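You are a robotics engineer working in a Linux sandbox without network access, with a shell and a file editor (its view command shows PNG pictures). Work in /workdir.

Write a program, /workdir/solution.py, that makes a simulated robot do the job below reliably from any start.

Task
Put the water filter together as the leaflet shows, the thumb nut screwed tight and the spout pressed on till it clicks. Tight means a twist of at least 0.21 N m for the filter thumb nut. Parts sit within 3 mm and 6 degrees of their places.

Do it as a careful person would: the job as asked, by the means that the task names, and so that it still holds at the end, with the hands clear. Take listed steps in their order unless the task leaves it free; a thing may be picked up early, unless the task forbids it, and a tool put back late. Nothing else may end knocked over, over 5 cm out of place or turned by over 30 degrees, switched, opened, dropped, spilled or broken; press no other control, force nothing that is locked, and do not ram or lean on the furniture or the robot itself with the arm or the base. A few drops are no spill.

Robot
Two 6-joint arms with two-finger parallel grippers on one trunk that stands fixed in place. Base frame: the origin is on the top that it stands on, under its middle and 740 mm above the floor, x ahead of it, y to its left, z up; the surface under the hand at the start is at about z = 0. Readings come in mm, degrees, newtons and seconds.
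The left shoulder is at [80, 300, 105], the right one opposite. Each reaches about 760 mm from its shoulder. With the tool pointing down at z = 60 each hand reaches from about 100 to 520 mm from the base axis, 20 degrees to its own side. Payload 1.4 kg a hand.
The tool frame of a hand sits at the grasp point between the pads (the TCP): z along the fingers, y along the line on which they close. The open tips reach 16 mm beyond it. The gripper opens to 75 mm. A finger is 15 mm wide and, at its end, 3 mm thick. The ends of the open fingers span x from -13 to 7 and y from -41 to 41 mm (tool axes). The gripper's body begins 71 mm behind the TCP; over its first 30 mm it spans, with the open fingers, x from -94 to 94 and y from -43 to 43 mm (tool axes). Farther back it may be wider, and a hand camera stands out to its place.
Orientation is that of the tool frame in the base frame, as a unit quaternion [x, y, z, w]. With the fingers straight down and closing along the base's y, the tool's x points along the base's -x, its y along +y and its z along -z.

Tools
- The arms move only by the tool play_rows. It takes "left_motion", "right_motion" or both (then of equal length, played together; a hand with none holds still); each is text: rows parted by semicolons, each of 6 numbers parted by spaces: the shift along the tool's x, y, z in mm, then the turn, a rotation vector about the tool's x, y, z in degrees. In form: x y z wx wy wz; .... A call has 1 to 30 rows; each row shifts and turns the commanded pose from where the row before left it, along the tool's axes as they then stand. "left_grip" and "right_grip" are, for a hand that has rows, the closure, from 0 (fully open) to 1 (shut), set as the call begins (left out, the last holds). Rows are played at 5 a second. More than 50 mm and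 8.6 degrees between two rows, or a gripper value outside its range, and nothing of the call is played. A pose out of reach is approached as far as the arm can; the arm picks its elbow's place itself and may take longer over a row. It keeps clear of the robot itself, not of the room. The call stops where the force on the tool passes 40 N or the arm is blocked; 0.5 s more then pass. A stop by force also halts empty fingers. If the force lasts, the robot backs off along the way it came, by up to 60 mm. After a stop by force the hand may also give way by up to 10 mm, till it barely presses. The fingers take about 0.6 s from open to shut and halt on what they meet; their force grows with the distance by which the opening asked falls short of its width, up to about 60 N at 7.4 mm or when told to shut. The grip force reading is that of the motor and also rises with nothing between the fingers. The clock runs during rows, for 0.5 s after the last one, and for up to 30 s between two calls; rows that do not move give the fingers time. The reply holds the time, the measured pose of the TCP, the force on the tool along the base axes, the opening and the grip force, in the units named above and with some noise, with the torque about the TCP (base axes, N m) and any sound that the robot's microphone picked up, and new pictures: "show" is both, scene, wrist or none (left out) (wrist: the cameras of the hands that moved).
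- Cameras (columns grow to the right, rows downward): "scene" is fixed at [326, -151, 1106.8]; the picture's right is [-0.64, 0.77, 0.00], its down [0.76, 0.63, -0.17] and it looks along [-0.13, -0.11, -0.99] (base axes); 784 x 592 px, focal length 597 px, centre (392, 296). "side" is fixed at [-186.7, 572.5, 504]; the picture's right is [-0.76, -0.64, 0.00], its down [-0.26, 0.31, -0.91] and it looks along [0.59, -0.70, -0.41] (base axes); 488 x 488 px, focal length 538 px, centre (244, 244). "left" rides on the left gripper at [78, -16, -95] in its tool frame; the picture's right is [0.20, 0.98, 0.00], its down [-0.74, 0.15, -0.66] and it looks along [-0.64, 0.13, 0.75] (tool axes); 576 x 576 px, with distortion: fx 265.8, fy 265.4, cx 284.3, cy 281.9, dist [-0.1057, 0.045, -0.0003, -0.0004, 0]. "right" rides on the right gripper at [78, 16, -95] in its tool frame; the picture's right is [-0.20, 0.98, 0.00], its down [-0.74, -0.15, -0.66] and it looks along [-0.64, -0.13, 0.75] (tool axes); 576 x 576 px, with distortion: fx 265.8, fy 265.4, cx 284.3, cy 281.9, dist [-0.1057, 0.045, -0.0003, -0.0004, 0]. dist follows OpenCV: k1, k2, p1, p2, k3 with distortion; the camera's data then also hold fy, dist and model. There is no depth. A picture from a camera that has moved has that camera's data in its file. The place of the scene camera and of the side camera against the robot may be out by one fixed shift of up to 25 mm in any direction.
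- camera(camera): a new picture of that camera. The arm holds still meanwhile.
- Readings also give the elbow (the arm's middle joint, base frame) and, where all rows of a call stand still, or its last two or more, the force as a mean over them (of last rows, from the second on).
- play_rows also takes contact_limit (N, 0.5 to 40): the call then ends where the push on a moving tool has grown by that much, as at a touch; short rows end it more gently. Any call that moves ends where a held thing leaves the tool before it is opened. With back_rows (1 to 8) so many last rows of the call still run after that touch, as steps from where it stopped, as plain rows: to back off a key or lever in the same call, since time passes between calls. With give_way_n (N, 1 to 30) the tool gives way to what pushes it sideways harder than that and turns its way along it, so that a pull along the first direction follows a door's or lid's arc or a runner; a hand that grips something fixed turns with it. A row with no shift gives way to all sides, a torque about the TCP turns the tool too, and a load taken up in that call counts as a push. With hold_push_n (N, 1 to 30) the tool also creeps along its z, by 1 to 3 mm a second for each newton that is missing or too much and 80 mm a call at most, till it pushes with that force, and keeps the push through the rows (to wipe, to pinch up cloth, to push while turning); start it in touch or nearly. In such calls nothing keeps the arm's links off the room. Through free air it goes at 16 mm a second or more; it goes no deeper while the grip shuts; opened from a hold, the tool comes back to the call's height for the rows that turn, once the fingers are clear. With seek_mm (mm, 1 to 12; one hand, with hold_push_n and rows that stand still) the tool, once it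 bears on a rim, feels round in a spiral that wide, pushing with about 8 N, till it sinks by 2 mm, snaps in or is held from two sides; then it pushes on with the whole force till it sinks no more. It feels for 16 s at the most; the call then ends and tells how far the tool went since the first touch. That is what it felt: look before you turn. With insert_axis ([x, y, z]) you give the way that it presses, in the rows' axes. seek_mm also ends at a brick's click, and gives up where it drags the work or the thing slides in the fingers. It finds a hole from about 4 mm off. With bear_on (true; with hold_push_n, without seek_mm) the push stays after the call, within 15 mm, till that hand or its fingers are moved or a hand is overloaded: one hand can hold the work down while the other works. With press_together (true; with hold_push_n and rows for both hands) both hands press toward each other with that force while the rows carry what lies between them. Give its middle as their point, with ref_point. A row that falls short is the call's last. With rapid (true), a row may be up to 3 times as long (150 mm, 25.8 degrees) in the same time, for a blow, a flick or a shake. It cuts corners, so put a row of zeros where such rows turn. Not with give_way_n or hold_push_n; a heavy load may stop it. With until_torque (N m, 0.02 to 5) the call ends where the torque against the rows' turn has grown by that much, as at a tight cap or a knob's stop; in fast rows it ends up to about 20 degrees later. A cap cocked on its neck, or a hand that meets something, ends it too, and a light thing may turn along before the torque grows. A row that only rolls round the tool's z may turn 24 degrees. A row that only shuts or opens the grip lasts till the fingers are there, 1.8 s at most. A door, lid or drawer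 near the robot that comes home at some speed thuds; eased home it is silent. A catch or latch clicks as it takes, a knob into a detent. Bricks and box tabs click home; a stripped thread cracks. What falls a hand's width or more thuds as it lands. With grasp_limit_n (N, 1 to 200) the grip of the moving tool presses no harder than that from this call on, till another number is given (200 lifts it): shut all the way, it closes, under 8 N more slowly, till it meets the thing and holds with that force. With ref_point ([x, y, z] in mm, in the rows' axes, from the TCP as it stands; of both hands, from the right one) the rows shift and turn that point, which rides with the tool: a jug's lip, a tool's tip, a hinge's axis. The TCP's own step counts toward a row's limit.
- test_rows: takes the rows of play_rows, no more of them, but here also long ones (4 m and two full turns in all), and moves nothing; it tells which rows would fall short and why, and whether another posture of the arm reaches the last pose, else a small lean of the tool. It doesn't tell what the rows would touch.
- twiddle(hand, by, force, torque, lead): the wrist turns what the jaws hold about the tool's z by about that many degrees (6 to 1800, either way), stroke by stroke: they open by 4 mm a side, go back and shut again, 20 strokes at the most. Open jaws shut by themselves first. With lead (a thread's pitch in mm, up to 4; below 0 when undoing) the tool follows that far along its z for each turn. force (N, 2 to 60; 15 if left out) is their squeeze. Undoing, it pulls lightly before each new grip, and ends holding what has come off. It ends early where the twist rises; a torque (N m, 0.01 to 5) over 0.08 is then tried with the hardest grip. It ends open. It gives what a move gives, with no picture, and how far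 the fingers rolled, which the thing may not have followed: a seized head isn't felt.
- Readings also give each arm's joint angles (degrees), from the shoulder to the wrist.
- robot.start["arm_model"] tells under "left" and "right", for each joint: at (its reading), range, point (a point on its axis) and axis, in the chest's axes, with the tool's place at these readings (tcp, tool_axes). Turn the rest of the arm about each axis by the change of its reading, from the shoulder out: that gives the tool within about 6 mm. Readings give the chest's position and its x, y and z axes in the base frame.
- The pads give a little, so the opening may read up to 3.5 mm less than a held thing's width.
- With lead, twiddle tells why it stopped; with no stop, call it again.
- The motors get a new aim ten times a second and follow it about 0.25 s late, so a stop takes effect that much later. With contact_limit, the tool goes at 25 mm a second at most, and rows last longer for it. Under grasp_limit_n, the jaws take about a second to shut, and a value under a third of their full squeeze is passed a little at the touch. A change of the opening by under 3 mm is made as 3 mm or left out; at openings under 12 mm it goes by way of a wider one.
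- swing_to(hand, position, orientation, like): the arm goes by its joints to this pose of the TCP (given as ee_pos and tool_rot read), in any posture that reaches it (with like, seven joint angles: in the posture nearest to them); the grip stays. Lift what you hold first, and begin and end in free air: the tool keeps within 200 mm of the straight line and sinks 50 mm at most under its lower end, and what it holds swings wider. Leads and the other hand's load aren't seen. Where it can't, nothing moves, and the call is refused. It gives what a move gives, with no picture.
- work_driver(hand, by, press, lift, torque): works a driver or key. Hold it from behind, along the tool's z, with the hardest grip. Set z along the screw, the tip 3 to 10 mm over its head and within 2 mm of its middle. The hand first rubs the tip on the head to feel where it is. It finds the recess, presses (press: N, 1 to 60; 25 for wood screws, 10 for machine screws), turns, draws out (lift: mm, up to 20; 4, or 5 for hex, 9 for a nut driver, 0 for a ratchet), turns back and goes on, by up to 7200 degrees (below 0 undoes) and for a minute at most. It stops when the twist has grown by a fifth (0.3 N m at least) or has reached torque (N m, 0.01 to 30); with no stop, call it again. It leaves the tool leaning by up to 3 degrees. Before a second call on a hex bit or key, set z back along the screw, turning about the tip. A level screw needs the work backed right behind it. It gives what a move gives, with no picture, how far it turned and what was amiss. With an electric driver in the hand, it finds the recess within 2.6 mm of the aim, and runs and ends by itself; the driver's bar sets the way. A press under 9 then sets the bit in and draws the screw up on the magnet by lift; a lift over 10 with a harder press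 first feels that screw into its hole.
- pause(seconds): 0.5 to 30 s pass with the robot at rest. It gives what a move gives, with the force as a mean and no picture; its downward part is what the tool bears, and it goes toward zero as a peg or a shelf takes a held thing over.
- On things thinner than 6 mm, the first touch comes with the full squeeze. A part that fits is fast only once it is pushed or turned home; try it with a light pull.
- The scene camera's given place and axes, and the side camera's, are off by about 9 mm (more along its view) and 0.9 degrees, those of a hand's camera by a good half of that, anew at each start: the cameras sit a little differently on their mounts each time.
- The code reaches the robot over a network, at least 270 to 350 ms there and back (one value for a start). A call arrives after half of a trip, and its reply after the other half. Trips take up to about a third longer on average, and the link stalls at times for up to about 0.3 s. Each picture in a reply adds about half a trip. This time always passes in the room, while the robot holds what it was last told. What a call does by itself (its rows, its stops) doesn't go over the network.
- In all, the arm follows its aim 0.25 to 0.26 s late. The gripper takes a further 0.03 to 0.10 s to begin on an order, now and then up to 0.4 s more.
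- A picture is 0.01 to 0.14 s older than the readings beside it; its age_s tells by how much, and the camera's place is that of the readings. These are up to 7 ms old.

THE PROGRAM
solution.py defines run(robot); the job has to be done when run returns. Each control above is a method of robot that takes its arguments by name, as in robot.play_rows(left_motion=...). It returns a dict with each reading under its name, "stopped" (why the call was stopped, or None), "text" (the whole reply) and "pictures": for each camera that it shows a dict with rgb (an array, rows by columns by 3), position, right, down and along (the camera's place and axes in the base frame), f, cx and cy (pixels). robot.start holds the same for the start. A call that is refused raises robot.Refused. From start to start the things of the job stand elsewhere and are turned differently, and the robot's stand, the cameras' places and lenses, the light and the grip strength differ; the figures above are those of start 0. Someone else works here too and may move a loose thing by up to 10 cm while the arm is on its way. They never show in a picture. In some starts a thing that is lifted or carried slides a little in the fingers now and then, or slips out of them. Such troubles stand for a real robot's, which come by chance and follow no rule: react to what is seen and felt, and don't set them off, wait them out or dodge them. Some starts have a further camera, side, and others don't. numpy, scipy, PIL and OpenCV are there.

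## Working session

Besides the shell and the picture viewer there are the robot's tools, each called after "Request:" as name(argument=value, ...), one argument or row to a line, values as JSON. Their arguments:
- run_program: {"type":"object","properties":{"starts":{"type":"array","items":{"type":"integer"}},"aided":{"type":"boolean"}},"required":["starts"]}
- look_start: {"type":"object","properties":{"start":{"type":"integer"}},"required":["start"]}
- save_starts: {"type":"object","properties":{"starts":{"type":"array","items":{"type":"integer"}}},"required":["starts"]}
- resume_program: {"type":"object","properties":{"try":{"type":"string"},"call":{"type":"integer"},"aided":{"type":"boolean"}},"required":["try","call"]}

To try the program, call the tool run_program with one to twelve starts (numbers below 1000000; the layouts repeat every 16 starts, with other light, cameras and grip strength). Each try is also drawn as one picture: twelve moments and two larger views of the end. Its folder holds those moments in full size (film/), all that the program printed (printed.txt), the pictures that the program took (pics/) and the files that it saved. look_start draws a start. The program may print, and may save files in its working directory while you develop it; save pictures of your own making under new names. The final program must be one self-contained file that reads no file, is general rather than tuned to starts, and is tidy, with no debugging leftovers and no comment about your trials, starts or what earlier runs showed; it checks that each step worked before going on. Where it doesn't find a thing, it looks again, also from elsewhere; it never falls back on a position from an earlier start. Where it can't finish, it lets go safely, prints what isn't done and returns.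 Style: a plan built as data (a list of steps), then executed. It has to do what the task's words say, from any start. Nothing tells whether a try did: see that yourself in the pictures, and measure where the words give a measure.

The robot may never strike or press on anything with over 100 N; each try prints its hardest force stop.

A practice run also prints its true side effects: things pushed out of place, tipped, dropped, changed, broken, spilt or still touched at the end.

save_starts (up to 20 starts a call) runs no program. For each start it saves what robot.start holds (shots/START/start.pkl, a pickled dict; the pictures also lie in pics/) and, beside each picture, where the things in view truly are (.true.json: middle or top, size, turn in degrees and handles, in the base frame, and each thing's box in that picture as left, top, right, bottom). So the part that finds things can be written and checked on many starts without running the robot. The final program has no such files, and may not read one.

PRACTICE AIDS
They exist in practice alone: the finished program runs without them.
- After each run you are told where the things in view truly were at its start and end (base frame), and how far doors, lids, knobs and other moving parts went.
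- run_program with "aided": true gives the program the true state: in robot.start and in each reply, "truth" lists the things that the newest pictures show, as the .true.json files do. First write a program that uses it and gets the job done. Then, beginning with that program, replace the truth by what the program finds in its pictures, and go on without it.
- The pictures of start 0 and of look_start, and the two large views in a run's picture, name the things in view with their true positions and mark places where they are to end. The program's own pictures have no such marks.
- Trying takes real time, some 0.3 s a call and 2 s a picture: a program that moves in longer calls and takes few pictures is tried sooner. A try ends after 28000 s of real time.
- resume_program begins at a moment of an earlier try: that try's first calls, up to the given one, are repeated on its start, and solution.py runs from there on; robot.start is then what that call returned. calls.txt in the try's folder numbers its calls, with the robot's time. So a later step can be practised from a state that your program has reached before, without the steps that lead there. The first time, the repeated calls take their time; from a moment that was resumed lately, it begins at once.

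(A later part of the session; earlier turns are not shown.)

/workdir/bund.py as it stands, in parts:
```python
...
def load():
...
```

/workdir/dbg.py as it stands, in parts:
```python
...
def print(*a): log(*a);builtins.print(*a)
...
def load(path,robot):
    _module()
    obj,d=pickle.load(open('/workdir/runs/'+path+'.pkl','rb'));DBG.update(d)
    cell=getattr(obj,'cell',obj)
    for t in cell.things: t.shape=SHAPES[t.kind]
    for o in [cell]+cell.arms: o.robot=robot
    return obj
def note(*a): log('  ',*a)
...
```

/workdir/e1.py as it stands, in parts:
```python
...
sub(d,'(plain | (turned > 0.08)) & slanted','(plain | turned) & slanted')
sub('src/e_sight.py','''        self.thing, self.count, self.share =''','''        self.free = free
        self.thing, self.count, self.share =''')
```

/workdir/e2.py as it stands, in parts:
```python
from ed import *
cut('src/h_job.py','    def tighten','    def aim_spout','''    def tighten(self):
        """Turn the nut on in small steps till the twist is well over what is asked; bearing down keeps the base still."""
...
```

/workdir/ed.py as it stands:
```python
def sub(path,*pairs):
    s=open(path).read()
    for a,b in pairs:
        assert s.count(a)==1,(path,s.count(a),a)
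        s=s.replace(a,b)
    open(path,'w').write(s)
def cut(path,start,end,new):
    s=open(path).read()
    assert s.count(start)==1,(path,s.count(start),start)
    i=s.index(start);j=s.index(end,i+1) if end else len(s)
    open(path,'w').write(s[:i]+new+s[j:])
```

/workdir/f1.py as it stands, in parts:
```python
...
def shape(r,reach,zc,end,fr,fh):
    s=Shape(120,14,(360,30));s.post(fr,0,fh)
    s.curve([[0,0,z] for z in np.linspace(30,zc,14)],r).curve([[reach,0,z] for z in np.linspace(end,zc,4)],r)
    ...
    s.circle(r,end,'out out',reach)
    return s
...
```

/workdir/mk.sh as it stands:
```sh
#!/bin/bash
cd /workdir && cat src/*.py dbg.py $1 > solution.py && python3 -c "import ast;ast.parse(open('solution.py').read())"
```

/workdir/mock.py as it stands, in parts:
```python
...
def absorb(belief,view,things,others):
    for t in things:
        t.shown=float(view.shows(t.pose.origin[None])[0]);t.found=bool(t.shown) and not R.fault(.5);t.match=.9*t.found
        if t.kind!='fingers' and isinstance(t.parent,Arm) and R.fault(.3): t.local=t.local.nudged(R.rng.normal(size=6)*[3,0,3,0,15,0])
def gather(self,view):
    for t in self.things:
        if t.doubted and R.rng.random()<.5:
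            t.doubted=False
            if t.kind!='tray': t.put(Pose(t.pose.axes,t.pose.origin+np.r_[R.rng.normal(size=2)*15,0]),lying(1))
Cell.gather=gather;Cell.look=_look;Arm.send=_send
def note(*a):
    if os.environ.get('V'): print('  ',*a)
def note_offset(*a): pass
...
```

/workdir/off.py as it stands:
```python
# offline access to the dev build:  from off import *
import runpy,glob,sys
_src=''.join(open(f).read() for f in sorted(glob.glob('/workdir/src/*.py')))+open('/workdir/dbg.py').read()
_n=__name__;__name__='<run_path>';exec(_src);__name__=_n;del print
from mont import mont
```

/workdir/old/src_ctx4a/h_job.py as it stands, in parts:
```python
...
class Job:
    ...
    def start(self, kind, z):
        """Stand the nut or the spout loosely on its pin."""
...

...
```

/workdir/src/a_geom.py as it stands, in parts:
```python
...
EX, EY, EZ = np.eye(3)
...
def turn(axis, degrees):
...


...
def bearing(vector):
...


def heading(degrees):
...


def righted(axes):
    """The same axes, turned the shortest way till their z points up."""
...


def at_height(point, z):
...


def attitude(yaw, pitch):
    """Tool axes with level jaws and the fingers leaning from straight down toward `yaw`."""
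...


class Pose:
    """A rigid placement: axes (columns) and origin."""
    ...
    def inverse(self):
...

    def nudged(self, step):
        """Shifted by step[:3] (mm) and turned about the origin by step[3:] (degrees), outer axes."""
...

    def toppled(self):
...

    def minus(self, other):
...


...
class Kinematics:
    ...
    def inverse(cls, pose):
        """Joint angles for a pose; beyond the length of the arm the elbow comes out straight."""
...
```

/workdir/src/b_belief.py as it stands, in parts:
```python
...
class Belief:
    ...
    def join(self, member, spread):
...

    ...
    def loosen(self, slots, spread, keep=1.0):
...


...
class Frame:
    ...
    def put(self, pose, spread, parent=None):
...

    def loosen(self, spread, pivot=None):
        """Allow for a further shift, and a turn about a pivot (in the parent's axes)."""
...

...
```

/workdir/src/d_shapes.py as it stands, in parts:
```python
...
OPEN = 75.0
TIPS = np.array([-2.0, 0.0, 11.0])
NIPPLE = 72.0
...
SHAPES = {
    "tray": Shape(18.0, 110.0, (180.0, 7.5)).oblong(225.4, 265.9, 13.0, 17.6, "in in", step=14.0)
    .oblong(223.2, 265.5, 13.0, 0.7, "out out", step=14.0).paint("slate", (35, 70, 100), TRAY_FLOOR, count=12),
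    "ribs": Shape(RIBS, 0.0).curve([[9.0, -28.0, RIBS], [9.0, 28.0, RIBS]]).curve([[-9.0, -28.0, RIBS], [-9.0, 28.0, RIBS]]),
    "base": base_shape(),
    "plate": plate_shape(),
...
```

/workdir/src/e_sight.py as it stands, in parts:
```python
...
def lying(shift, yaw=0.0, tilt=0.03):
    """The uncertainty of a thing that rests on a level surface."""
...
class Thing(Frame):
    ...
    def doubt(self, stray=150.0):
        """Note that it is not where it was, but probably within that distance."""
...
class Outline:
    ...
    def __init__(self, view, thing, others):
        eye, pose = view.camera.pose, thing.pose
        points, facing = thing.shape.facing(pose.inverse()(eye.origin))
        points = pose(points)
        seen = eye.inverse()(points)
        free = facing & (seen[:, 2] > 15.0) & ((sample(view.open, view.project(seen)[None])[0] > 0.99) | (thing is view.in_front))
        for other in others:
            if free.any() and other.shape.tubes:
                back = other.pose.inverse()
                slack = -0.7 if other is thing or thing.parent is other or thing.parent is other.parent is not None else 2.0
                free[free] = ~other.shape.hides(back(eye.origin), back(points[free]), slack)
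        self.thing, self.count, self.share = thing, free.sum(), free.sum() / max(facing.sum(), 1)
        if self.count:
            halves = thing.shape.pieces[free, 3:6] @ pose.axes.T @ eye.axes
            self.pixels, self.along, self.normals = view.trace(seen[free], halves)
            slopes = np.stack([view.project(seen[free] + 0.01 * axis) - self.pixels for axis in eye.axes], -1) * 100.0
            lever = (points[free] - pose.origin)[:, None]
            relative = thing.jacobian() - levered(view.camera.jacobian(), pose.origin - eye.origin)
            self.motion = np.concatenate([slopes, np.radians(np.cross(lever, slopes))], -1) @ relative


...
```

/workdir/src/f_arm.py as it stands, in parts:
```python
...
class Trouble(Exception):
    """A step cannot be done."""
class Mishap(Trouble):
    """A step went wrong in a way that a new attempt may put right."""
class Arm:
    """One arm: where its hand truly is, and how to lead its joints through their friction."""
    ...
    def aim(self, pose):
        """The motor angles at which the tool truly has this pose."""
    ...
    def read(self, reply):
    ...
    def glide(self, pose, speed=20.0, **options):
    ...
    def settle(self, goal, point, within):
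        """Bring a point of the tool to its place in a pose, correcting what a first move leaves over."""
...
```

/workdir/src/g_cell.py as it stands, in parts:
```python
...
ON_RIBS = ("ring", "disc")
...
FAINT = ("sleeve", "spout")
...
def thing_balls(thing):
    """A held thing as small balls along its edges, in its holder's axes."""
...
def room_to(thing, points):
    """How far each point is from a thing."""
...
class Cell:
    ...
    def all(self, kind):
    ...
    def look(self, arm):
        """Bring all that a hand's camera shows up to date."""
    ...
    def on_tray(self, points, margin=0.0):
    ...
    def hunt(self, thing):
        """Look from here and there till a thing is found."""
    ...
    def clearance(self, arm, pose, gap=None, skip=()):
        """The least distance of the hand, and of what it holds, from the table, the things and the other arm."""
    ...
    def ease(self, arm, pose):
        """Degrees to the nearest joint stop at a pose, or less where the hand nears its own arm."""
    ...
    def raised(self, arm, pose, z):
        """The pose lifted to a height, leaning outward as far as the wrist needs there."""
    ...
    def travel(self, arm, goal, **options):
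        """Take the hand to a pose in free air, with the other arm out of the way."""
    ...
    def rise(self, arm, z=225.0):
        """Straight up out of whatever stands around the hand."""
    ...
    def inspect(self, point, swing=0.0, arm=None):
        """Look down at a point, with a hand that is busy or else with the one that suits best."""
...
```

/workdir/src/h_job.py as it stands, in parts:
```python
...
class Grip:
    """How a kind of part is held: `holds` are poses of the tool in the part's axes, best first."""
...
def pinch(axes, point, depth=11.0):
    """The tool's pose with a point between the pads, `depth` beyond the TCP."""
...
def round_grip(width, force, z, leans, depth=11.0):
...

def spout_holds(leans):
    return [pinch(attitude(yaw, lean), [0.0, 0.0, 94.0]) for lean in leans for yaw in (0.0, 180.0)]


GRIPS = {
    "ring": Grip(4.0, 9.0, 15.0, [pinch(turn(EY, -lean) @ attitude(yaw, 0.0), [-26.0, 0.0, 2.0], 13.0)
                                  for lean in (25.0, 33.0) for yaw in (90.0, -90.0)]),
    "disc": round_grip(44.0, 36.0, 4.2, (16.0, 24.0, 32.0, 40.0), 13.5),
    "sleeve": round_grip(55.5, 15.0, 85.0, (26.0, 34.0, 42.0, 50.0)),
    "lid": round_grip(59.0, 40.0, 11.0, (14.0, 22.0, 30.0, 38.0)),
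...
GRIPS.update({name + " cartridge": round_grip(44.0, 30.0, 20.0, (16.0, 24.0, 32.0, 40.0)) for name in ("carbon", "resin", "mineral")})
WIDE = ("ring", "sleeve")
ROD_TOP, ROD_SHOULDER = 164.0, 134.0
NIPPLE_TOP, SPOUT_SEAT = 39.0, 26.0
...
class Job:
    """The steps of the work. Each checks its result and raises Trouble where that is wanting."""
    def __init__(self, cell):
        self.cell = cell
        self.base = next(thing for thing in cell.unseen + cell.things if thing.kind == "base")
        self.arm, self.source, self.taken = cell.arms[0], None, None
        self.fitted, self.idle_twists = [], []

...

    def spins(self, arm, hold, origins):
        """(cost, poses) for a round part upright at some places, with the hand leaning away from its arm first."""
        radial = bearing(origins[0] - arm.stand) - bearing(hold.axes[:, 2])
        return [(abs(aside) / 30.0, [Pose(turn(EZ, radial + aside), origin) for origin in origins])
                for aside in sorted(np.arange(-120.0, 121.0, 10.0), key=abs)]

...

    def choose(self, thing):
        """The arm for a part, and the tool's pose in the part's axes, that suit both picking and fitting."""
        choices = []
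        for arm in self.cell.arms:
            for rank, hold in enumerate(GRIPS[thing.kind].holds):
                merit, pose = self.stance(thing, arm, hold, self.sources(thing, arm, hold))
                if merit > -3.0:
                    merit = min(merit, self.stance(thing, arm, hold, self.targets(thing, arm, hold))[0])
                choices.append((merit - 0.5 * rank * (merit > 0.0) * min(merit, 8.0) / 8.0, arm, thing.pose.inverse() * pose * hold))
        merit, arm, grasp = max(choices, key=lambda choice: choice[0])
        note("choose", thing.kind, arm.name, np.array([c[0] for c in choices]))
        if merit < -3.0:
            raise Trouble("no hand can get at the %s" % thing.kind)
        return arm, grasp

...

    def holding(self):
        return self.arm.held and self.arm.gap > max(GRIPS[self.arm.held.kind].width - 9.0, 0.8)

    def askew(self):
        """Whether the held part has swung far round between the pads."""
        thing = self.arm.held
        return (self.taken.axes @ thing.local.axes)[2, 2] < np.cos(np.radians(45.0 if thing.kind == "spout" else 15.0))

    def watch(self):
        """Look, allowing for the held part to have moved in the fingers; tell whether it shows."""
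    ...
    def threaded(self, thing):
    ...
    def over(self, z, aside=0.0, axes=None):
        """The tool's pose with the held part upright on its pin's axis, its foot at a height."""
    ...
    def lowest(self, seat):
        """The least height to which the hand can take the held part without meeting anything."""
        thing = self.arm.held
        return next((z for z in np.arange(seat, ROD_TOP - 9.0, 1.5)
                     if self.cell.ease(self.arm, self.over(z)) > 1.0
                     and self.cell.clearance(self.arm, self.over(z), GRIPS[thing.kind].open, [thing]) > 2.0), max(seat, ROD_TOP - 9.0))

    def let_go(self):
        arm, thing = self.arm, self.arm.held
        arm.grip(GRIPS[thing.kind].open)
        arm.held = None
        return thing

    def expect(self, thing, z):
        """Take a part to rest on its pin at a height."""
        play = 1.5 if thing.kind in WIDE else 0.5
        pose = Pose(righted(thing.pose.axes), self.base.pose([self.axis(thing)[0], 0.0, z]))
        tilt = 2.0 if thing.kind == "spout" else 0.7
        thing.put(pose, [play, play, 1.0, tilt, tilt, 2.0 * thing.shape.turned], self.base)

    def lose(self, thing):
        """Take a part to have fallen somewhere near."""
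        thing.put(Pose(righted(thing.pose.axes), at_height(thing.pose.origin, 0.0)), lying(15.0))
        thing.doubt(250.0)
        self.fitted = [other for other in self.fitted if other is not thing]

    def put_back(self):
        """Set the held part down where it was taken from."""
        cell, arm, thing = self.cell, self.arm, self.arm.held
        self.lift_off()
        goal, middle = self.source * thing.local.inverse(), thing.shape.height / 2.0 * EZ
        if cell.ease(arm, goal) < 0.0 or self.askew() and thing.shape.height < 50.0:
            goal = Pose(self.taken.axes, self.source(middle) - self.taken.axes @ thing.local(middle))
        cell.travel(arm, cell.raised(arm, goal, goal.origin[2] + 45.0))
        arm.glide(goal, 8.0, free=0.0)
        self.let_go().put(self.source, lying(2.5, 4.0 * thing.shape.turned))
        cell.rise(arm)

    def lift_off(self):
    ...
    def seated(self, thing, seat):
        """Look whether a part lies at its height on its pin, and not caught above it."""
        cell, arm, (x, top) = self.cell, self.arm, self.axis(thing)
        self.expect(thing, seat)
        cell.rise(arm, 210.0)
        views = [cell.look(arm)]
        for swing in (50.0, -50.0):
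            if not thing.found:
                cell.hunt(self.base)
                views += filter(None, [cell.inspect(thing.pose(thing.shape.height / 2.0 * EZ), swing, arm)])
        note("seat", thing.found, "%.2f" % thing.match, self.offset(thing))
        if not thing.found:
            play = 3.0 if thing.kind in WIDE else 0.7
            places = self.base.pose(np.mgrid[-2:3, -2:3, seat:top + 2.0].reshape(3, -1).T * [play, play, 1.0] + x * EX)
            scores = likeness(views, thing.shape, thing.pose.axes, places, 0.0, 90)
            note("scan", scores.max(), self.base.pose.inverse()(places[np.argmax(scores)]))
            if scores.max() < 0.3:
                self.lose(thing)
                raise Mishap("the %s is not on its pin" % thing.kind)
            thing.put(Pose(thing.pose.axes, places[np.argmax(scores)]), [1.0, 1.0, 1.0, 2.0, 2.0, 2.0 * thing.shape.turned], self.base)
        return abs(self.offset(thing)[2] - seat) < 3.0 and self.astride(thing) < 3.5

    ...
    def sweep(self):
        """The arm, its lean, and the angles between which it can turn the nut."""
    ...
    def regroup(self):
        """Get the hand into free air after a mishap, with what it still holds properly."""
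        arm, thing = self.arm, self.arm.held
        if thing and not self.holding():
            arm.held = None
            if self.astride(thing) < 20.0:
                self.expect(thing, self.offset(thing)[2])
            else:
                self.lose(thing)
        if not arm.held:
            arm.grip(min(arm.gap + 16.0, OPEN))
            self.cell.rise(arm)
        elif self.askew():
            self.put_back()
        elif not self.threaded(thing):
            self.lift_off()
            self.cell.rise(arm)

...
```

```bash
cd /workdir && python3 - <<'E'
from ed import *
sub('src/h_job.py',
('''WIDE = ("ring", "sleeve")
''','''FLAT_LEANS = (50.0, -46.0, 60.0, -56.0, 70.0, -66.0)
TOPPLED_GRIPS = {kind: round_grip(grip.width, grip.force, 0.6 * SHAPES[kind].height, FLAT_LEANS) for kind, grip in GRIPS.items()}
TOPPLED_GRIPS["spout"] = Grip(47.8, 12.0, 30.0, [pinch(attitude(yaw, lean), [20.2, 0.0, 92.0], 13.5) for lean in FLAT_LEANS for yaw in (90.0, -90.0)])
WIDE = ("ring", "sleeve")
'''),
('''        self.arm, self.source, self.taken = cell.arms[0], None, None
''','''        self.arm, self.grip, self.source, self.taken = cell.arms[0], None, None, None
'''))
cut('src/h_job.py','''    def spins(''','''    def choose(''','''    def spins(self, arm, hold, poses):
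        """(cost, poses) for a round part turned about its axis; first the hand leans away from its arm, or comes from above."""
        toward = poses[0].axes[:, 2] if poses[0].toppled() else poses[0].origin - arm.stand
        yaw = bearing(toward) - bearing(hold.axes[:, 2])
        return [(abs(aside) / 30.0, [pose * Pose(righted(pose.axes).T @ turn(EZ, yaw + aside)) for pose in poses])
                for aside in sorted(np.arange(-120.0, 121.0, 10.0), key=abs)]

    def sources(self, thing, arm, hold):
        return [(0.0, [thing.pose])] if thing.shape.turned else self.spins(arm, hold, [thing.pose])

    def targets(self, thing, arm, hold):
        if thing.kind == "spout":
            return [(abs(off) / 60.0, [self.base.pose * Pose(turn(EZ, off), [NIPPLE, 0.0, z]) for z in (NIPPLE_TOP + 20.0, SPOUT_SEAT)])
                    for off in sorted(np.arange(-170.0, 181.0, 10.0), key=abs)]
        return self.spins(arm, hold, [self.base.pose * Pose(None, z * EZ) for z in (ROD_TOP + 20.0, ROD_TOP - 8.0)])

    def stance(self, thing, arm, hold, options):
        """The merit of the best of some (cost, poses of a part) for a hold, and its first pose."""
        cell, grip, best = self.cell, self.grip, (-np.inf, None)
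        for cost, poses in options:
            if best[0] > 8.0 - cost:
                break
            merit = min(8.0, *(cell.ease(arm, pose * hold) for pose in poses))
            if merit > -3.0:
                room = min(cell.clearance(arm, pose * hold, gap, [thing]) for pose in poses for gap in (grip.open, grip.width))
                merit = min(merit, 4.0 + 8.0 * (room + 2.5 * (thing.fallen and len(poses) == 1)))
            best = max(best, (merit - cost * (merit > 0.0) * min(merit, 8.0) / 8.0, poses[0]), key=lambda pair: pair[0])
        return best

''')
sub('src/h_job.py',
('''        choices = []
        for arm in self.cell.arms:
            for rank, hold in enumerate(GRIPS[thing.kind].holds):
''','''        choices, self.grip = [], (TOPPLED_GRIPS if thing.pose.toppled() else GRIPS)[thing.kind]
        for arm in self.cell.arms:
            for rank, hold in enumerate(self.grip.holds):
'''))
E
ls runs/*/p12.pkl | tr '\n' ' '
cat > t25.py <<'E'
from off import *
import time
def note(*a): pass
RUNS=['028_start0','028_start1','029_start2','028_start3','029_start4','028_start5','029_start6','027_start7','028_start8']+['029_start%d'%s for s in range(9,16)]
def ld(run,p):
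    job=load(run+'/p%d'%p,None)
    for t in job.cell.things+[a.fingers for a in job.cell.arms]: t.fallen=False
    return job
if __name__=='__main__':
  wide=TOPPLED_GRIPS['spout'];stem=Grip(7.4,16,45,[pinch(attitude(yaw, lean), [0, 0.0, 58.0], 12) for lean in (56,-46,66,-56,-66) for yaw in (90.0, -90.0)])
  rng=np.random.default_rng(0)
  for run in RUNS:
    try: job=ld(run,12)
    except Exception as e: print(run,e);continue
    t=job.cell.all('spout')[0];o=t.pose.origin.copy();out=[[],[]];t0=time.time()
    for i in range(12):
        yaw=i*30+rng.uniform(0,30);p=o+55*heading(yaw)+np.r_[rng.normal(size=2)*10,0]
        pose=Pose(turn(EZ,yaw),at_height(p,6))*t.shape.postures[rng.integers(2)]
        if not job.cell.on_tray(pose([[0,0,118],[44,0,100],[0,0,0]])).all(): pose=pose.nudged(np.r_[0,0,12,0,0,0])
        t.local=pose;t.fallen=True
        for k,g in enumerate((wide,stem)):
            TOPPLED_GRIPS['spout']=g
            try: out[k].append(job.choose(t)[0].name[0])
            except Trouble:
                out[k].append('.' if max(job.stance(t,a,h,job.sources(t,a,h))[0] for a in job.cell.arms for h in g.holds)>-3 else 'X')
    print(run,np.round(o),''.join(out[0]),''.join(out[1]),'%.1fs'%((time.time()-t0)/24))
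E
OMP_NUM_THREADS=1 python3 t25.py
```

```text
runs/026_start7/p12.pkl runs/028_start2/p12.pkl runs/028_start3/p12.pkl runs/028_start8/p12.pkl runs/029_start10/p12.pkl runs/029_start12/p12.pkl runs/029_start13/p12.pkl runs/029_start14/p12.pkl runs/029_start15/p12.pkl runs/029_start2/p12.pkl runs/029_start6/p12.pkl runs/029_start9/p12.pkl 028_start0 [Errno 2] No such file or directory: '/workdir/runs/028_start0/p12.pkl'
028_start1 [Errno 2] No such file or directory: '/workdir/runs/028_start1/p12.pkl'
029_start2 [367.  35.   6.] Xll.rrlrXrrX XlllrrlrrrrX 0.1s
028_start3 [390. 337.   6.] XXllllllllXX XXllllllllXX 0.0s
029_start4 [Errno 2] No such file or directory: '/workdir/runs/029_start4/p12.pkl'
028_start5 [Errno 2] No such file or directory: '/workdir/runs/028_start5/p12.pkl'
029_start6 [365.  51.   6.] XX..rrlrrrrX XXl.rrlrrrrX 0.1s
027_start7 [Errno 2] No such file or directory: '/workdir/runs/027_start7/p12.pkl'
028_start8 [391.   8.   6.] XXl.rrrrXXXX Xll.rrrrrXrX 0.1s
029_start9 [327.  51.   5.] XllllllrrrrX XllllrlrrrrX 0.1s
029_start10 [337.  37.   5.] XlllrrlrrrrX XlllrrlrrrrX 0.1s
029_start11 [Errno 2] No such file or directory: '/workdir/runs/029_start11/p12.pkl'
029_start12 [311.  18.   7.] lllllrlrrXrX lllllrlrrrrX 0.1s
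029_start13 [324.  82.   6.] llll.rrrrrrX lll..rrrrrrX 0.1s
029_start14 [297.  37.   6.] lllllrllrrrX lllllrllrrrX 0.1s
029_start15 [348. 300.   6.] XXllllllX.XX XXllllllllXX 0.1s
```

```bash
cd /workdir && python3 - <<'E'
from ed import *
cut('src/h_job.py','def spout_holds(','ROD_TOP, ROD_SHOULDER','''def ring_holds(leans, depth=13.0):
    return [pinch(turn(EY, -lean) @ attitude(yaw, 0.0), [-26.0, 0.0, 2.0], depth) for lean in leans for yaw in (90.0, -90.0)]


def spout_holds(leans, yaws=(0.0, 180.0), z=94.0):
    return [pinch(attitude(yaw, lean), [0.0, 0.0, z]) for lean in leans for yaw in yaws]


def grip_for(thing):
    return (FALLEN_GRIPS if thing.fallen else GRIPS)[thing.kind]


GRIPS = {
    "ring": Grip(4.0, 9.0, 15.0, ring_holds((25.0, 33.0))),
    "disc": round_grip(44.0, 36.0, 4.2, (16.0, 24.0, 32.0, 40.0), 13.5),
    "sleeve": round_grip(55.5, 15.0, 85.0, (26.0, 34.0, 42.0, 50.0)),
    "lid": round_grip(59.0, 40.0, 11.0, (14.0, 22.0, 30.0, 38.0)),
    "nut": round_grip(31.0, 40.0, 12.0, (12.0, 20.0, 28.0, 36.0)),
    "spout": Grip(7.4, 20.0, 45.0, spout_holds((18.0, 26.0, 34.0, 42.0))),
    **{name + " cartridge": round_grip(44.0, 30.0, 20.0, (16.0, 24.0, 32.0, 40.0)) for name in ("carbon", "resin", "mineral")},
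}
SIDE_LEANS = (56.0, -48.0, 68.0, -62.0, 85.0, -80.0, 105.0, -105.0)
FALLEN_GRIPS = {
    **{kind: round_grip(grip.width, grip.force, 0.6 * SHAPES[kind].height, SIDE_LEANS) if SHAPES[kind].postures else grip
       for kind, grip in GRIPS.items()},
    "ring": Grip(4.0, 9.0, 15.0, ring_holds((25.0, 33.0)) + ring_holds((18.0, 6.0), 14.5)),
    "spout": Grip(7.4, 16.0, 45.0, spout_holds(SIDE_LEANS, (90.0, -90.0), 54.0)),
}
WIDE = ("ring", "sleeve")
''')
sub('src/h_job.py',
('''        self.arm, self.grip, self.source, self.taken = cell.arms[0], None, None, None
''','''        self.arm, self.source, self.taken = cell.arms[0], None, None
'''))
cut('src/h_job.py','''    def sources(''','''    def holding(''','''    def sources(self, thing, pose, arm, hold):
        return [(0.0, [pose])] if thing.shape.turned else self.spins(arm, hold, [pose])

    def targets(self, thing, arm, hold):
        if thing.kind == "spout":
            return [(abs(off) / 60.0, [self.base.pose * Pose(turn(EZ, off), [NIPPLE, 0.0, z]) for z in (NIPPLE_TOP + 20.0, SPOUT_SEAT)])
                    for off in sorted(np.arange(-170.0, 181.0, 10.0), key=abs)]
        return self.spins(arm, hold, [self.base.pose * Pose(None, z * EZ) for z in (ROD_TOP + 20.0, ROD_TOP - 8.0)])

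    def stance(self, thing, arm, hold, options):
        """The merit of the best of some (cost, poses of a part) for a hold, and its first pose."""
        cell, grip, best = self.cell, grip_for(thing), (-np.inf, None)
        for cost, poses in options:
            if best[0] > 8.0 - cost:
                break
            merit = min(8.0, *(cell.ease(arm, pose * hold) for pose in poses))
            if merit > -3.0:
                merit = min(merit, 4.0 + 8.0 * min(cell.clearance(arm, pose * hold, gap, [thing])
                                                   for pose in poses for gap in (grip.open, grip.width)))
            best = max(best, (merit - cost * (merit > 0.0) * min(merit, 8.0) / 8.0, poses[0]), key=lambda pair: pair[0])
        return best

    def choose(self, thing, start, end=None):
        """The best (merit, arm, tool's pose in the part's axes) to take a part from a pose to another, or to its pin."""
        choices = []
        for arm, (rank, hold) in product(self.cell.arms, enumerate(grip_for(thing).holds)):
            merit, pose = self.stance(thing, arm, hold, self.sources(thing, start, arm, hold))
            if merit > -3.0:
                options = self.sources(thing, end, arm, hold) if end else self.targets(thing, arm, hold)
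                merit = min(merit, self.stance(thing, arm, hold, options)[0])
            choices.append((merit * (1.0 - (merit > 0.0) * min(rank, 8) / 16.0), arm, start.inverse() * pose * hold))
        note("choose", thing.kind, np.array([c[0] for c in choices]))
        return max(choices, key=lambda choice: choice[0])

    def spots(self, thing):
        """Free poses on and between the trays in which a part could be set down as it lies, nearest first."""
        cell, middle = self.cell, thing.middle()
        sides = sorted(tray.pose.origin[1] for tray in cell.all("tray"))
        places = cell.places(thing, np.mgrid[220.0:341.0:40.0, sides[0]:sides[1] + 1.0:40.0, :1.0].reshape(3, -1).T)
        balls = thing_balls(thing)
        foot = Pose(None, at_height(middle, np.min(balls[:, 2] - balls[:, 3]) - 1.0))
        for place, yaw in product(sorted(places, key=lambda place: np.linalg.norm(place - middle)),
                                  (0.0, 60.0, -60.0, 120.0, -120.0, 180.0) if thing.pose.toppled() else (0.0,)):
            move = Pose(turn(EZ, yaw), place) * foot.inverse()
            if all(np.min(room_to(other, move(balls[:, :3])) - balls[:, 3]) > (0.0 if other.kind in ("tray", "ribs") else 25.0)
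                   for other in cell.things if other is not thing):
                yield move * thing.pose

    # -- picking

    def approach(self, thing, arm, grasp):
        """Bring the open fingers round a part by sight."""
        cell, self.arm = self.cell, arm
        top = np.max(thing.pose(thing.shape.pieces[:, :3])[:, 2])
        clear = top - (thing.pose * grasp)([0.0, 0.0, 16.0])[2]
        for lift, move in ((clear + 45.0, cell.travel), (clear + 8.0, Arm.glide)):
            goal = thing.pose * grasp
            move(arm, cell.raised(arm, goal, goal.origin[2] + lift), grip=grip_for(thing).open)
            cell.look(arm)
            if not thing.found and not thing.parent and not thing.doubted:
                cell.look(arm)
            moved = (thing.pose * grasp).minus(goal)
            if thing.doubted or self.base.doubted and thing.parent or np.linalg.norm(moved[:3]) > 12.0 or np.linalg.norm(moved[3:]) > 15.0:
                raise Mishap("the %s is not where it was" % thing.kind)
        arm.settle(thing.pose * grasp, TIPS, 1.7)
        note("at", arm.pose.minus(thing.pose * grasp))

    def seize(self, thing, grasp):
        """Shut the fingers; they centre the part and square it up between them."""
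        arm, grip = self.arm, grip_for(thing)
        arm.grip(0.0, rows=8, grasp_limit_n=grip.force)
        note("gap", arm.gap)
        if not max(grip.width - 5.0, 0.8) < arm.gap < grip.width + 3.5:
            if not thing.parent:
                self.lose(thing)
            raise Mishap("the fingers did not get the %s" % thing.kind)
        self.source, self.taken = thing.pose, arm.pose
        pinched = thing.pose(grasp(TIPS))
        centred = pinched - arm.pose.inverse()(pinched)[1] * arm.pose.axes[:, 1]
        yaw = arm.pose.minus(thing.pose * grasp)[5] * (thing.shape.turned or thing.pose.toppled())
        thing.put(Pose(turn(EZ, yaw), centred) * Pose(None, -pinched) * thing.pose, np.zeros(6), arm)
        thing.loosen([0.7, 0.4, 0.6, 1.0, 1.0, 1.0] if thing.kind in FAINT else [1.0, 0.6, 0.8, 2.0, 3.0, 2.0], TIPS)
        arm.held = thing

    def take(self, thing, arm, grasp):
        self.approach(thing, arm, grasp)
        self.seize(thing, grasp)
        arm.heard = arm.other.heard = ""
        if not self.threaded(thing):
            self.cell.rise(arm, arm.pose.origin[2] + 45.0)
        self.watch()
        note("in hand", thing.local.minus(grasp.inverse()), np.degrees(thing.pose.axes[:2, 2]))

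    def pick(self, thing):
        """Take a part so that it can be fitted; where no hand can do that, first lay it elsewhere."""
        for _ in range(3):
            if (thing.kind == "spout" or thing.fallen) and not thing.parent:
                for swing in (55.0, -55.0):
                    self.cell.inspect(thing.middle(), swing)
                self.cell.hunt(thing)
            merit, arm, grasp = self.choose(thing, thing.pose)
            if merit > -3.0:
                return self.take(thing, arm, grasp)
            if thing.parent or not self.relay(thing):
                break
            self.cell.hunt(thing)
        raise Trouble("no hand can get at the %s" % thing.kind)

    def relay(self, thing):
        """Move a part to where a hand can take it to its pin; tell whether there was such a place."""
        for spot in self.spots(thing):
            merit, arm, grasp = self.choose(thing, thing.pose, spot)
            if merit > 0.0 and self.choose(thing, spot)[0] > 2.5:
                self.take(thing, arm, grasp)
                hold = thing.local.inverse()
                self.set_down(self.stance(thing, arm, hold, self.sources(thing, spot, arm, hold))[1] * hold)
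                return True
        return False

''')
sub('src/h_job.py',
('''max(GRIPS[self.arm.held.kind].width - 9.0, 0.8)''','''max(grip_for(self.arm.held).width - 9.0, 0.8)'''),
('''        return (self.taken.axes @ thing.local.axes)[2, 2] < np.cos''','''        return (self.source.inverse() * self.taken * thing.local).axes[2, 2] < np.cos'''),
('''self.over(z), GRIPS[thing.kind].open''','''self.over(z), grip_for(thing).open'''),
('''        arm.grip(GRIPS[thing.kind].open)
''','''        arm.grip(grip_for(thing).open)
'''),
('''2.0 * thing.shape.turned], self.base)

    def lose(''','''2.0 * thing.shape.turned], self.base)
        hooked, thing.fallen = thing.fallen and thing.kind == "spout", False
        if hooked:
            self.arm.glide(self.arm.pose * Pose(None, -22.0 * EZ), 8.0)

    def lose('''),
('''        """Take a part to rest on its pin at a height."""''','''        """Take a part that has been let go to rest on its pin at a height; draw the fingers out from under a spout's arch."""'''),
('''at_height(thing.pose.origin, 0.0)), lying(15.0))
        thing.doubt(250.0)
''','''at_height(thing.middle() if thing.pose.toppled() else thing.pose.origin, 0.0)), lying(15.0))
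        thing.fallen = True
        thing.doubt(250.0)
'''),
('''        cell.travel(arm, cell.raised(arm, goal, goal.origin[2] + 45.0))
        arm.glide(goal, 8.0, free=0.0)
        self.let_go().put(self.source, lying(2.5, 4.0 * thing.shape.turned))
        cell.rise(arm)
''','''        self.set_down(goal)

    def set_down(self, goal):
        cell, arm = self.cell, self.arm
        cell.travel(arm, cell.raised(arm, goal, goal.origin[2] + 45.0))
        arm.glide(goal, 8.0, free=0.0)
        self.lose(self.let_go())
        cell.rise(arm)
'''),
('''thing.pose(thing.shape.height / 2.0 * EZ), swing, arm)''','''thing.middle(), swing, arm)'''),
('''            arm.grip(min(arm.gap + 16.0, OPEN))
            self.cell.rise(arm)
        elif''','''            arm.grip(min(arm.gap + 16.0, OPEN))
            self.cell.rise(arm)
            arm.grip(OPEN, rows=2)
        elif'''))
E
cat > t25.py <<'E'
from off import *
import time
def note(*a): pass
def ld(path):
    job=load(path,None)
    for t in job.cell.things+[a.fingers for a in job.cell.arms]: t.fallen=False
    return job
def how(job,t):
    m,a,g=job.choose(t,t.pose)
    if m>-3: return a.name[0] if m>0 else '?'
    for spot in job.spots(t):
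        m,a,g=job.choose(t,t.pose,spot)
        if m>0 and job.choose(t,spot)[0]>2.5: return a.name[0].upper()
    return '.'
def runs(p):
    d={}
    for f in sorted(glob.glob('/workdir/runs/02[6-9]_*/p%d.pkl'%p)): d[int(f.split('start')[1].split('/')[0])%16]=f[14:-4]
    return [d[k] for k in sorted(d)]
if __name__=='__main__':
 rng=np.random.default_rng(0)
 for kind,p in (('spout',12),('sleeve',7),('nut',9),('resin cartridge',4)):
  for run in runs(p)[::1 if kind=='spout' else 3]:
    job=ld(run)
    t=job.cell.all(kind)[0];o=t.pose.origin.copy();out='';t0=time.time()
    for i in range(12):
        yaw=i*30+rng.uniform(0,30);q=o+t.shape.height/2*heading(yaw)+np.r_[rng.normal(size=2)*10,0]
        pose=Pose(turn(EZ,yaw),at_height(q,6))*t.shape.postures[rng.integers(len(t.shape.postures))]
        if not job.cell.on_tray(pose(t.shape.pieces[:,:3])).all(): pose=pose.nudged(np.r_[0,0,12,0,0,0])
        t.local=pose;t.fallen=True
        out+=how(job,t)
    print(kind,run,np.round(o),out,'%.1fs'%((time.time()-t0)/12),flush=True)
E
OMP_NUM_THREADS=1 timeout 550 python3 t25.py
```

```text
spout 029_start2/p12 [367.  35.   6.] Llllrrllrrr? 0.2s
spout 028_start3/p12 [390. 337.   6.] LLllllllllLL 0.1s
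spout 029_start6/p12 [365.  51.   6.] LLlLrrlrLrrR 0.3s
spout 026_start7/p12 [382. 308.   6.] LLllllllllLL 0.1s
spout 028_start8/p12 [391.   8.   6.] RLl?rrrrrrrR 0.3s
spout 029_start9/p12 [327.  51.   5.] Llllrlllrrr? 0.2s
spout 029_start10/p12 [337.  37.   5.] Lll??rllrrrR 0.2s
spout 029_start12/p12 [311.  18.   7.] llllrrlrrrrR 0.2s
spout 029_start13/p12 [324.  82.   6.] ?llLrrrrrrrL 0.2s
spout 029_start14/p12 [297.  37.   6.] llllrrrlrrrr 0.2s
spout 029_start15/p12 [348. 300.   6.] LLlll?lrrLlL 0.2s
sleeve 028_start0/p7 [391. 129.   6.] llllrrllrllr 0.2s
sleeve 028_start3/p7 [369. 451.   6.] llllllllllll 0.2s
sleeve 029_start6/p7 [337. 162.   6.] llllrrllr?ll 0.2s
sleeve 029_start9/p7 [316. 166.   6.] llllrrllrlrr 0.2s
sleeve 029_start12/p7 [343. 128.   6.] llllrrlrrrrr 0.2s
sleeve 029_start15/p7 [352. 415.   6.] llllllllllll 0.2s
nut 028_start0/p9 [232.  15.   6.] llrrrrlllrrr 0.2s
nut 028_start3/p9 [238. 307.   6.] lllllLllllll 0.3s
nut 029_start6/p9 [215.  12.   6.] lllrrrlllrrr 0.2s
nut 029_start9/p9 [173.  36.   6.] lllrrrllllrr 0.2s
nut 029_start13/p9 [173. 108.   6.] lllrrlllllrl 0.2s
resin cartridge 028_start0/p4 [ 390. -609.    6.] rrrrrrrrrrRr 0.2s
resin cartridge 028_start3/p4 [ 383. -313.    6.] rrrrrrrrrrrr 0.2s
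resin cartridge 029_start6/p4 [ 372. -603.    6.] rrrrrrrrrrRr 0.2s
resin cartridge 029_start9/p4 [ 324. -558.    6.] rrrrrrrrrrrr 0.2s
resin cartridge 029_start12/p4 [ 324. -560.    6.] rrrrrrrrrrrr 0.2s
resin cartridge 029_start15/p4 [ 382. -302.    5.] rrrrllrrrrrr 0.2s
```

```bash
cd /workdir && python3 - <<'E'
from ed import *
cut('src/h_job.py','''        for _ in range(3):
            if (thing.kind == "spout" or thing.fallen)''','''    def relay(''','''        for last in (False, False, True):
            if (thing.kind == "spout" or thing.fallen) and not thing.parent:
                for swing in (55.0, -55.0):
                    self.cell.inspect(thing.middle(), swing)
                self.cell.hunt(thing)
            merit, arm, grasp = self.choose(thing, thing.pose)
            if last or merit > (0.0 if thing.fallen else -3.0) or thing.parent or not self.relay(thing):
                break
            self.cell.hunt(thing)
        if merit < -3.0:
            raise Trouble("no hand can get at the %s" % thing.kind)
        self.take(thing, arm, grasp)

''')
sub('src/h_job.py',('thing.middle() if thing.pose.toppled() else thing.pose.origin','thing.middle()'))
E
cat > t26.py <<'E'
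exec(open('t25.py').read().split("if __name__")[0])
rng=np.random.default_rng(0)
for run in runs(0):
    job=ld(run);b=job.base;p0=b.local;out=[]
    for d in (60,100):
      for a in range(0,360,45):
        b.local=p0.nudged(np.r_[d*heading(a),0,0,0])
        pts=b.pose(b.shape.pieces[:,:3])
        if job.cell.on_tray(pts,-8).any() or pts[:,0].min()<115 or pts[:,0].max()>p0.origin[0]+150: continue
        s=''
        for k in ('ring','disc','carbon cartridge','resin cartridge','sleeve','lid','nut','spout'): s+=how(job,job.cell.all(k)[0])
        nut=job.cell.all('nut')[0];l=nut.local;nut.local=Pose(None,[0,0,159])
        try: arm,lean,hi,lo=job.sweep();s+=arm.name[0]
        except Trouble: s+='.'
        nut.local=l
        if set(s)-set('lr'): out.append('%s:%s'%(np.round(b.pose.origin[:2]).astype(int),s))
        else: out.append('ok')
    print(run,np.round(p0.origin[:2]),' '.join(out),flush=True)
E
OMP_NUM_THREADS=1 timeout 570 python3 t26.py
```

```text
028_start0/p0 [ 346. -228.] ok ok ok ok ok ok ok ok ok ok ok ok ok
028_start1/p0 [ 336. -225.] ok ok ok ok ok ok ok ok ok ok ok ok ok ok
029_start2/p0 [ 282. -179.] ok ok ok ok ok ok ok ok ok ok ok
028_start3/p0 [354.  76.] ok ok ok ok ok ok ok ok [424 147]:l?lRlllll [354 176]:l?lRlllll ok ok ok ok ok
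029_start4/p0 [ 269. -257.] ok ok ok ok ok ok ok ok ok [ 198 -328]:?rrrrrrrr okTraceback (most recent call last):
  File "/workdir/t26.py", line 13, in <module>
    try: arm,lean,hi,lo=job.sweep();s+=arm.name[0]
                        ~~~~~~~~~^^
  File "<string>", line 1686, in sweep
  File "<string>", line 1157, in hunt
  File "<string>", line 1145, in lookouts
  File "<string>", line 1250, in inspect
  File "<string>", line 1211, in travel
  File "<string>", line 914, in follow
  File "<string>", line 1985, in send
  File "<string>", line 862, in send
AttributeError: 'NoneType' object has no attribute 'play_rows'
```

```bash
cd /workdir && sed -i 's/job=ld(run);b=job.base;/job=ld(run);b=job.base;b.doubted=False;/; s/for run in runs(0):/for run in runs(0)[5:]:/' t26.py && OMP_NUM_THREADS=1 timeout 570 python3 t26.py | sed 's/ ok//g'
```

```text
028_start5/p0 [ 281. -261.] [ 181 -261]:.rrrrrrrr
029_start6/p0 [ 345. -219.]
026_start7/p0 [260.  80.]
028_start8/p0 [ 354. -219.]
029_start9/p0 [ 303. -242.]
029_start10/p0 [ 257. -198.] [ 186 -269]:.rrrrrrrr
029_start11/p0 [ 368. -237.]
029_start12/p0 [ 323. -202.]
029_start13/p0 [ 323. -224.]
029_start14/p0 [ 267. -190.] [ 196 -261]:?rrrrrrrr
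029_start15/p0 [338.  71.]
```

```bash
cd /workdir && python3 - <<'E'
from ed import *
sub('src/h_job.py',('ring_holds((25.0, 33.0))),','ring_holds((25.0, 33.0, 42.0))),'))
sub('dbg.py',('''    for t in cell.things: t.shape=SHAPES[t.kind]
''','''    for t in cell.things: t.shape=SHAPES[t.kind]
    for t in cell.things+[a.fingers for a in cell.arms]: t.__dict__.setdefault('fallen',False)
'''))
E
sed -i 's/for run in runs(0)\[5:\]:/for run in [runs(0)[k] for k in (5,10,14)]:/' t26.py && OMP_NUM_THREADS=1 timeout 570 python3 t26.py | sed 's/ ok//g'
cat > xs.py <<'E'

# emulated slips (development only): kind -> (lift, sideways shift, tilt)
SLIPS={'ring':(38,4,0),'disc':(38,8,0),'resin cartridge':(38,0,0),'sleeve':(38,0,0),'lid':(38,0,0),'nut':(38,1,0),'spout':(38,2,0)}
_take=Job.take
def take(self,thing,arm,grasp):
    if thing.kind not in SLIPS or getattr(thing,'slipped',False): return _take(self,thing,arm,grasp)
    thing.slipped=True;lift,side,tilt=SLIPS[thing.kind]
    self.approach(thing,arm,grasp);self.seize(thing,grasp)
    self.cell.rise(arm,arm.pose.origin[2]+lift)
    rng=np.random.default_rng(int(arm.pose.origin[0]*100));h=heading(rng.uniform(0,360))
    if side or tilt: arm.glide(arm.pose.nudged(np.r_[side*h,-tilt*heading(arm.q[0]+90)]))
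    arm.grip(min(grip_for(thing).open+10,75));arm.held=None;self.lose(thing)
    raise Mishap('EMULATED SLIP')
Job.take=take
E
cat xf.py >> xs.py; cat > mock2.py <<'E'
s=open('mock.py').read().replace("if t.kind!='tray': t.put(Pose(t.pose.axes,t.pose.origin+np.r_[R.rng.normal(size=2)*15,0]),lying(1))",
"""if t.kind!='tray':
                p=t.middle()+np.r_[R.rng.normal(size=2)*15,0];P=Pose(righted(t.pose.axes),at_height(p,6*(t.kind!='base')+7*(t.kind in ON_RIBS)))
                if t.shape.postures and R.rng.random()<.7: P=Pose(turn(EZ,R.rng.uniform(0,360)),at_height(p,18))*t.shape.postures[0]
                t.put(P,lying(1));t.fallen=P.toppled() or t.fallen and t.kind in ON_RIBS""")
exec(s)
E
OMP_NUM_THREADS=1 timeout 550 python3 mock2.py 028_start2/p6 7 0.08 1 2 3 4 5 6 | cut -c1-150 | sort | uniq -c | sort -rn | head -40
```

```text
028_start5/p0 [ 281. -261.]
029_start10/p0 [ 257. -198.] [ 186 -269]:.rrrrrrrr
029_start14/p0 [ 267. -190.]
      4 run the thumb nut down: the right arm was stopped (force)
      4 run the thumb nut down: the nut has left the fingers
      4 fit the sleeve: the base does not show under the sleeve
      3 press the spout on: the right arm was stopped (force)
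      3 fit the mineral cartridge: the right arm was stopped (held thing left)
      2 set the thumb nut on the rod: the right arm was stopped (held thing left)
      2 set the spout on its nipple: the right arm was stopped (force)
      2 screw the thumb nut tight: the right arm was stopped (force)
      2 press the spout on: the fingers did not get the spout
      2 fit the lid: the right arm was stopped (held thing left)
      1 set the spout on its nipple: the right arm was stopped (held thing left)
      1 set the spout on its nipple: the left arm was stopped (force)
      1 screw the thumb nut tight: the nut has left the fingers
      1 press the spout on: the right arm was stopped (held thing left)
      1 fit the sleeve: the sleeve is not where it was
      1 fit the sleeve: the sleeve has turned in the fingers
      1 fit the sleeve: the right arm was stopped (held thing left)
      1 fit the sleeve: the right arm was stopped (force)
      1 fit the mineral cartridge: the right arm was stopped (force)
      1 fit the mineral cartridge: the mineral cartridge is not where it was
      1 fit the lid: the lid has turned in the fingers
      1 6 DONE 327 5s
      1 5 STOPPED 10 no hand can get at the nut
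      1 4 DONE 273 4s
      1 3 DONE 247 4s
      1 2 DONE 268 4s
      1 1 STOPPED 8 it went wrong 6 times
```

```bash
cd /workdir && V=1 OMP_NUM_THREADS=1 python3 mock2.py 028_start2/p6 7 0.08 5 | cut -c1-170 | awk '/choose nut/{n++} n>=1&&n<6' | head -30; ./mk.sh xs.py
```

```text
   choose nut [-17.2 -17.2 -17.2 -17.2   4.7   7.5   7.    6.5]
   at [ 0.1  0.6  1.8 -1.8  0.8 -0.8]
   gap 30.0
set the thumb nut on the rod: the right arm was stopped (held thing left)
   choose nut [ -3.5 -16.6  -6.2  -3.2  -8.4  -9.2 -48.5 -46.   -3.6  -6.1  -3.1  -8.8  -5.2  -4.  -63.8 -64.2]
   choose nut [ -3.5 -16.6  -6.2  -3.2  -8.4  -9.2 -48.5 -46.   -3.6  -6.1  -3.1  -8.8  -5.2  -4.  -63.8 -64.2]
   choose nut [ -3.5 -16.6  -6.2  -3.2  -8.4  -9.2 -48.5 -46.   -3.6  -6.1  -3.1  -8.8  -5.2  -4.  -63.8 -64.2]
   choose nut [ -3.5 -16.6  -6.2  -3.2  -8.4  -9.2 -48.5 -46.   -3.6  -6.1  -3.1  -8.8  -5.2  -4.  -63.8 -64.2]
```

```bash
cd /workdir && cat mock2.py > /tmp/m3.py && cat >> /tmp/m3.py <<'E'
t=job.cell.all('nut')[0];print(t.pose.origin,t.pose.axes[:,2],t.fallen,[(x.kind,x.pose.origin) for x in job.cell.things if not x.parent])
for a in job.cell.arms:
    for h in grip_for(t).holds:
        p=job.sources(t,t.pose,a,h)[0][1][0]*h
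        print(a.name,a.aim(p),'%.1f %.1f'%(job.cell.ease(a,p),job.cell.clearance(a,p,47,[t])))
E
OMP_NUM_THREADS=1 python3 /tmp/m3.py 028_start2/p6 7 0.08 5 | tail -17 | cut -c1-330
```

```text
[209.9  38.8   0. ] [ 0. -0.  1.] True [('tray', array([283.5,  95. ,   0.5])), ('tray', array([ 327.9, -486. ,    0.6])), ('base', array([ 277.1, -239.5,   -0.5])), ('nut', array([209.9,  38.8,   0. ])), ('spout', array([378.6,  28.9,   6. ]))]
left [-60.  -21.  164.4 -20.6  -0.4   0.4] -4.4 -14.5
left [ -60.2  -16.1  175.4  -28.2   -0.3 -179.6] -61.6 -13.0
left [-60.1 -14.7 176.3 -50.6  -0.2   0.5] -16.3 -44.0
left [ -60.4   38.   185.2 -105.2   -0.1 -179.4] -61.4 -37.4
left [ -60.3   60.2  184.6 -149.6    0.1    0.5] -61.6 -82.7
left [ -60.6   91.3  173.6 -164.4    0.4 -179.4] -76.4 -71.0
left [ -60.6   95.7  167.6 -187.9    0.6    0.4] -99.9 -119.6
left [ -60.8  102.4  147.7 -174.9    0.8 -179.7] -86.9 -120.4
right [ 66.4  -2.7 151.7 -26.3  -0.9  -1.5] 8.3 -14.5
right [ 66.6   1.7 161.9 -32.7  -0.9 178.5] -60.5 -10.0
right [ 66.5   2.6 162.7 -54.5  -1.1  -1.5] -2.7 -44.0
right [ 66.7  23.5 170.  -76.4  -1.2 178.4] -60.4 -31.3
right [  66.7   32.9  170.5 -109.3   -1.4   -1.5] -21.3 -82.7
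right [  66.9   62.8  165.4 -128.9   -1.6  178.4] -60.4 -64.9
right [  66.9   71.6  160.7 -158.    -1.8   -1.3] -70.0 -119.6
right [  67.    88.1  141.8 -155.6   -1.9  178.7] -67.6 -120.4
```

```bash
cd /workdir && sed -i 's/t.shown=float(view.shows(t.pose.origin\[None\])\[0\]);/t.shown=float(view.shows(t.pose.origin[None])[0] and not(t.fallen and t.doubted));/' mock.py && OMP_NUM_THREADS=1 timeout 550 python3 mock2.py 028_start2/p0 1 0.05 1 2 3 4 5 6 7 8| cut -c1-150 | grep -E "^[0-9]|Error|line|limit" | head -30; ./mk.sh xs.py
```

```text
1 STOPPED 5 it went wrong 6 times
2 STOPPED 7 it went wrong 6 times
3 DONE 368 7s
4 DONE 526 12s
5 DONE 462 11s
6 DONE 395 8s
7 DONE 405 9s
8 STOPPED 3 it went wrong 6 times
```

```bash
cd /workdir && for s in 1 2 8; do OMP_NUM_THREADS=1 timeout 550 python3 mock2.py 028_start2/p0 1 0.05 $s| cut -c1-150 | tail -7; done
```

```text
fit the resin cartridge: the base does not show under the resin cartridge
fit the resin cartridge: the base does not show under the resin cartridge
fit the resin cartridge: the base does not show under the resin cartridge
fit the resin cartridge: the base does not show under the resin cartridge
fit the resin cartridge: the base does not show under the resin cartridge
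fit the resin cartridge: the right arm was stopped (held thing left)
1 STOPPED 5 it went wrong 6 times
fit the mineral cartridge: the right arm was stopped (held thing left)
fit the mineral cartridge: the base does not show under the mineral cartridge
fit the mineral cartridge: the base does not show under the mineral cartridge
fit the mineral cartridge: the base does not show under the mineral cartridge
fit the mineral cartridge: the base does not show under the mineral cartridge
fit the mineral cartridge: the base does not show under the mineral cartridge
2 STOPPED 7 it went wrong 6 times
fit the carbon cartridge: the right arm was stopped (held thing left)
fit the carbon cartridge: the carbon cartridge has turned in the fingers
fit the carbon cartridge: the base does not show under the carbon cartridge
fit the carbon cartridge: the carbon cartridge has turned in the fingers
fit the carbon cartridge: the right arm was stopped (force)
fit the carbon cartridge: the base does not show under the carbon cartridge
8 STOPPED 3 it went wrong 6 times
```

```bash
cd /workdir && python3 - <<'E'
from ed import *
sub('src/e_sight.py',
('''            slopes = np.stack(''','''            if thing.kind == "base" and np.linalg.norm(self.along, axis=1).sum() > 125.0:
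                self.share = max(self.share, 0.3)
            slopes = np.stack('''))
E
sed -i 's/view.shows(t.pose.origin\[None\])\[0\] and/view.shows(t.pose([[0,0,0],[0,0,t.shape.height]])).any() and/' mock.py && OMP_NUM_THREADS=1 timeout 550 python3 mock2.py 028_start2/p0 1 0.05 1 2 8 9 10 11 12| cut -c1-150 | grep -E "^[0-9]|Error|line|limit" | head -30; ./mk.sh xs.py
```

```text
1 DONE 395 8s
2 STOPPED 14 it went wrong 6 times
8 DONE 488 12s
9 DONE 429 10s
10 DONE 479 12s
11 DONE 461 11s
12 DONE 412 9s
```

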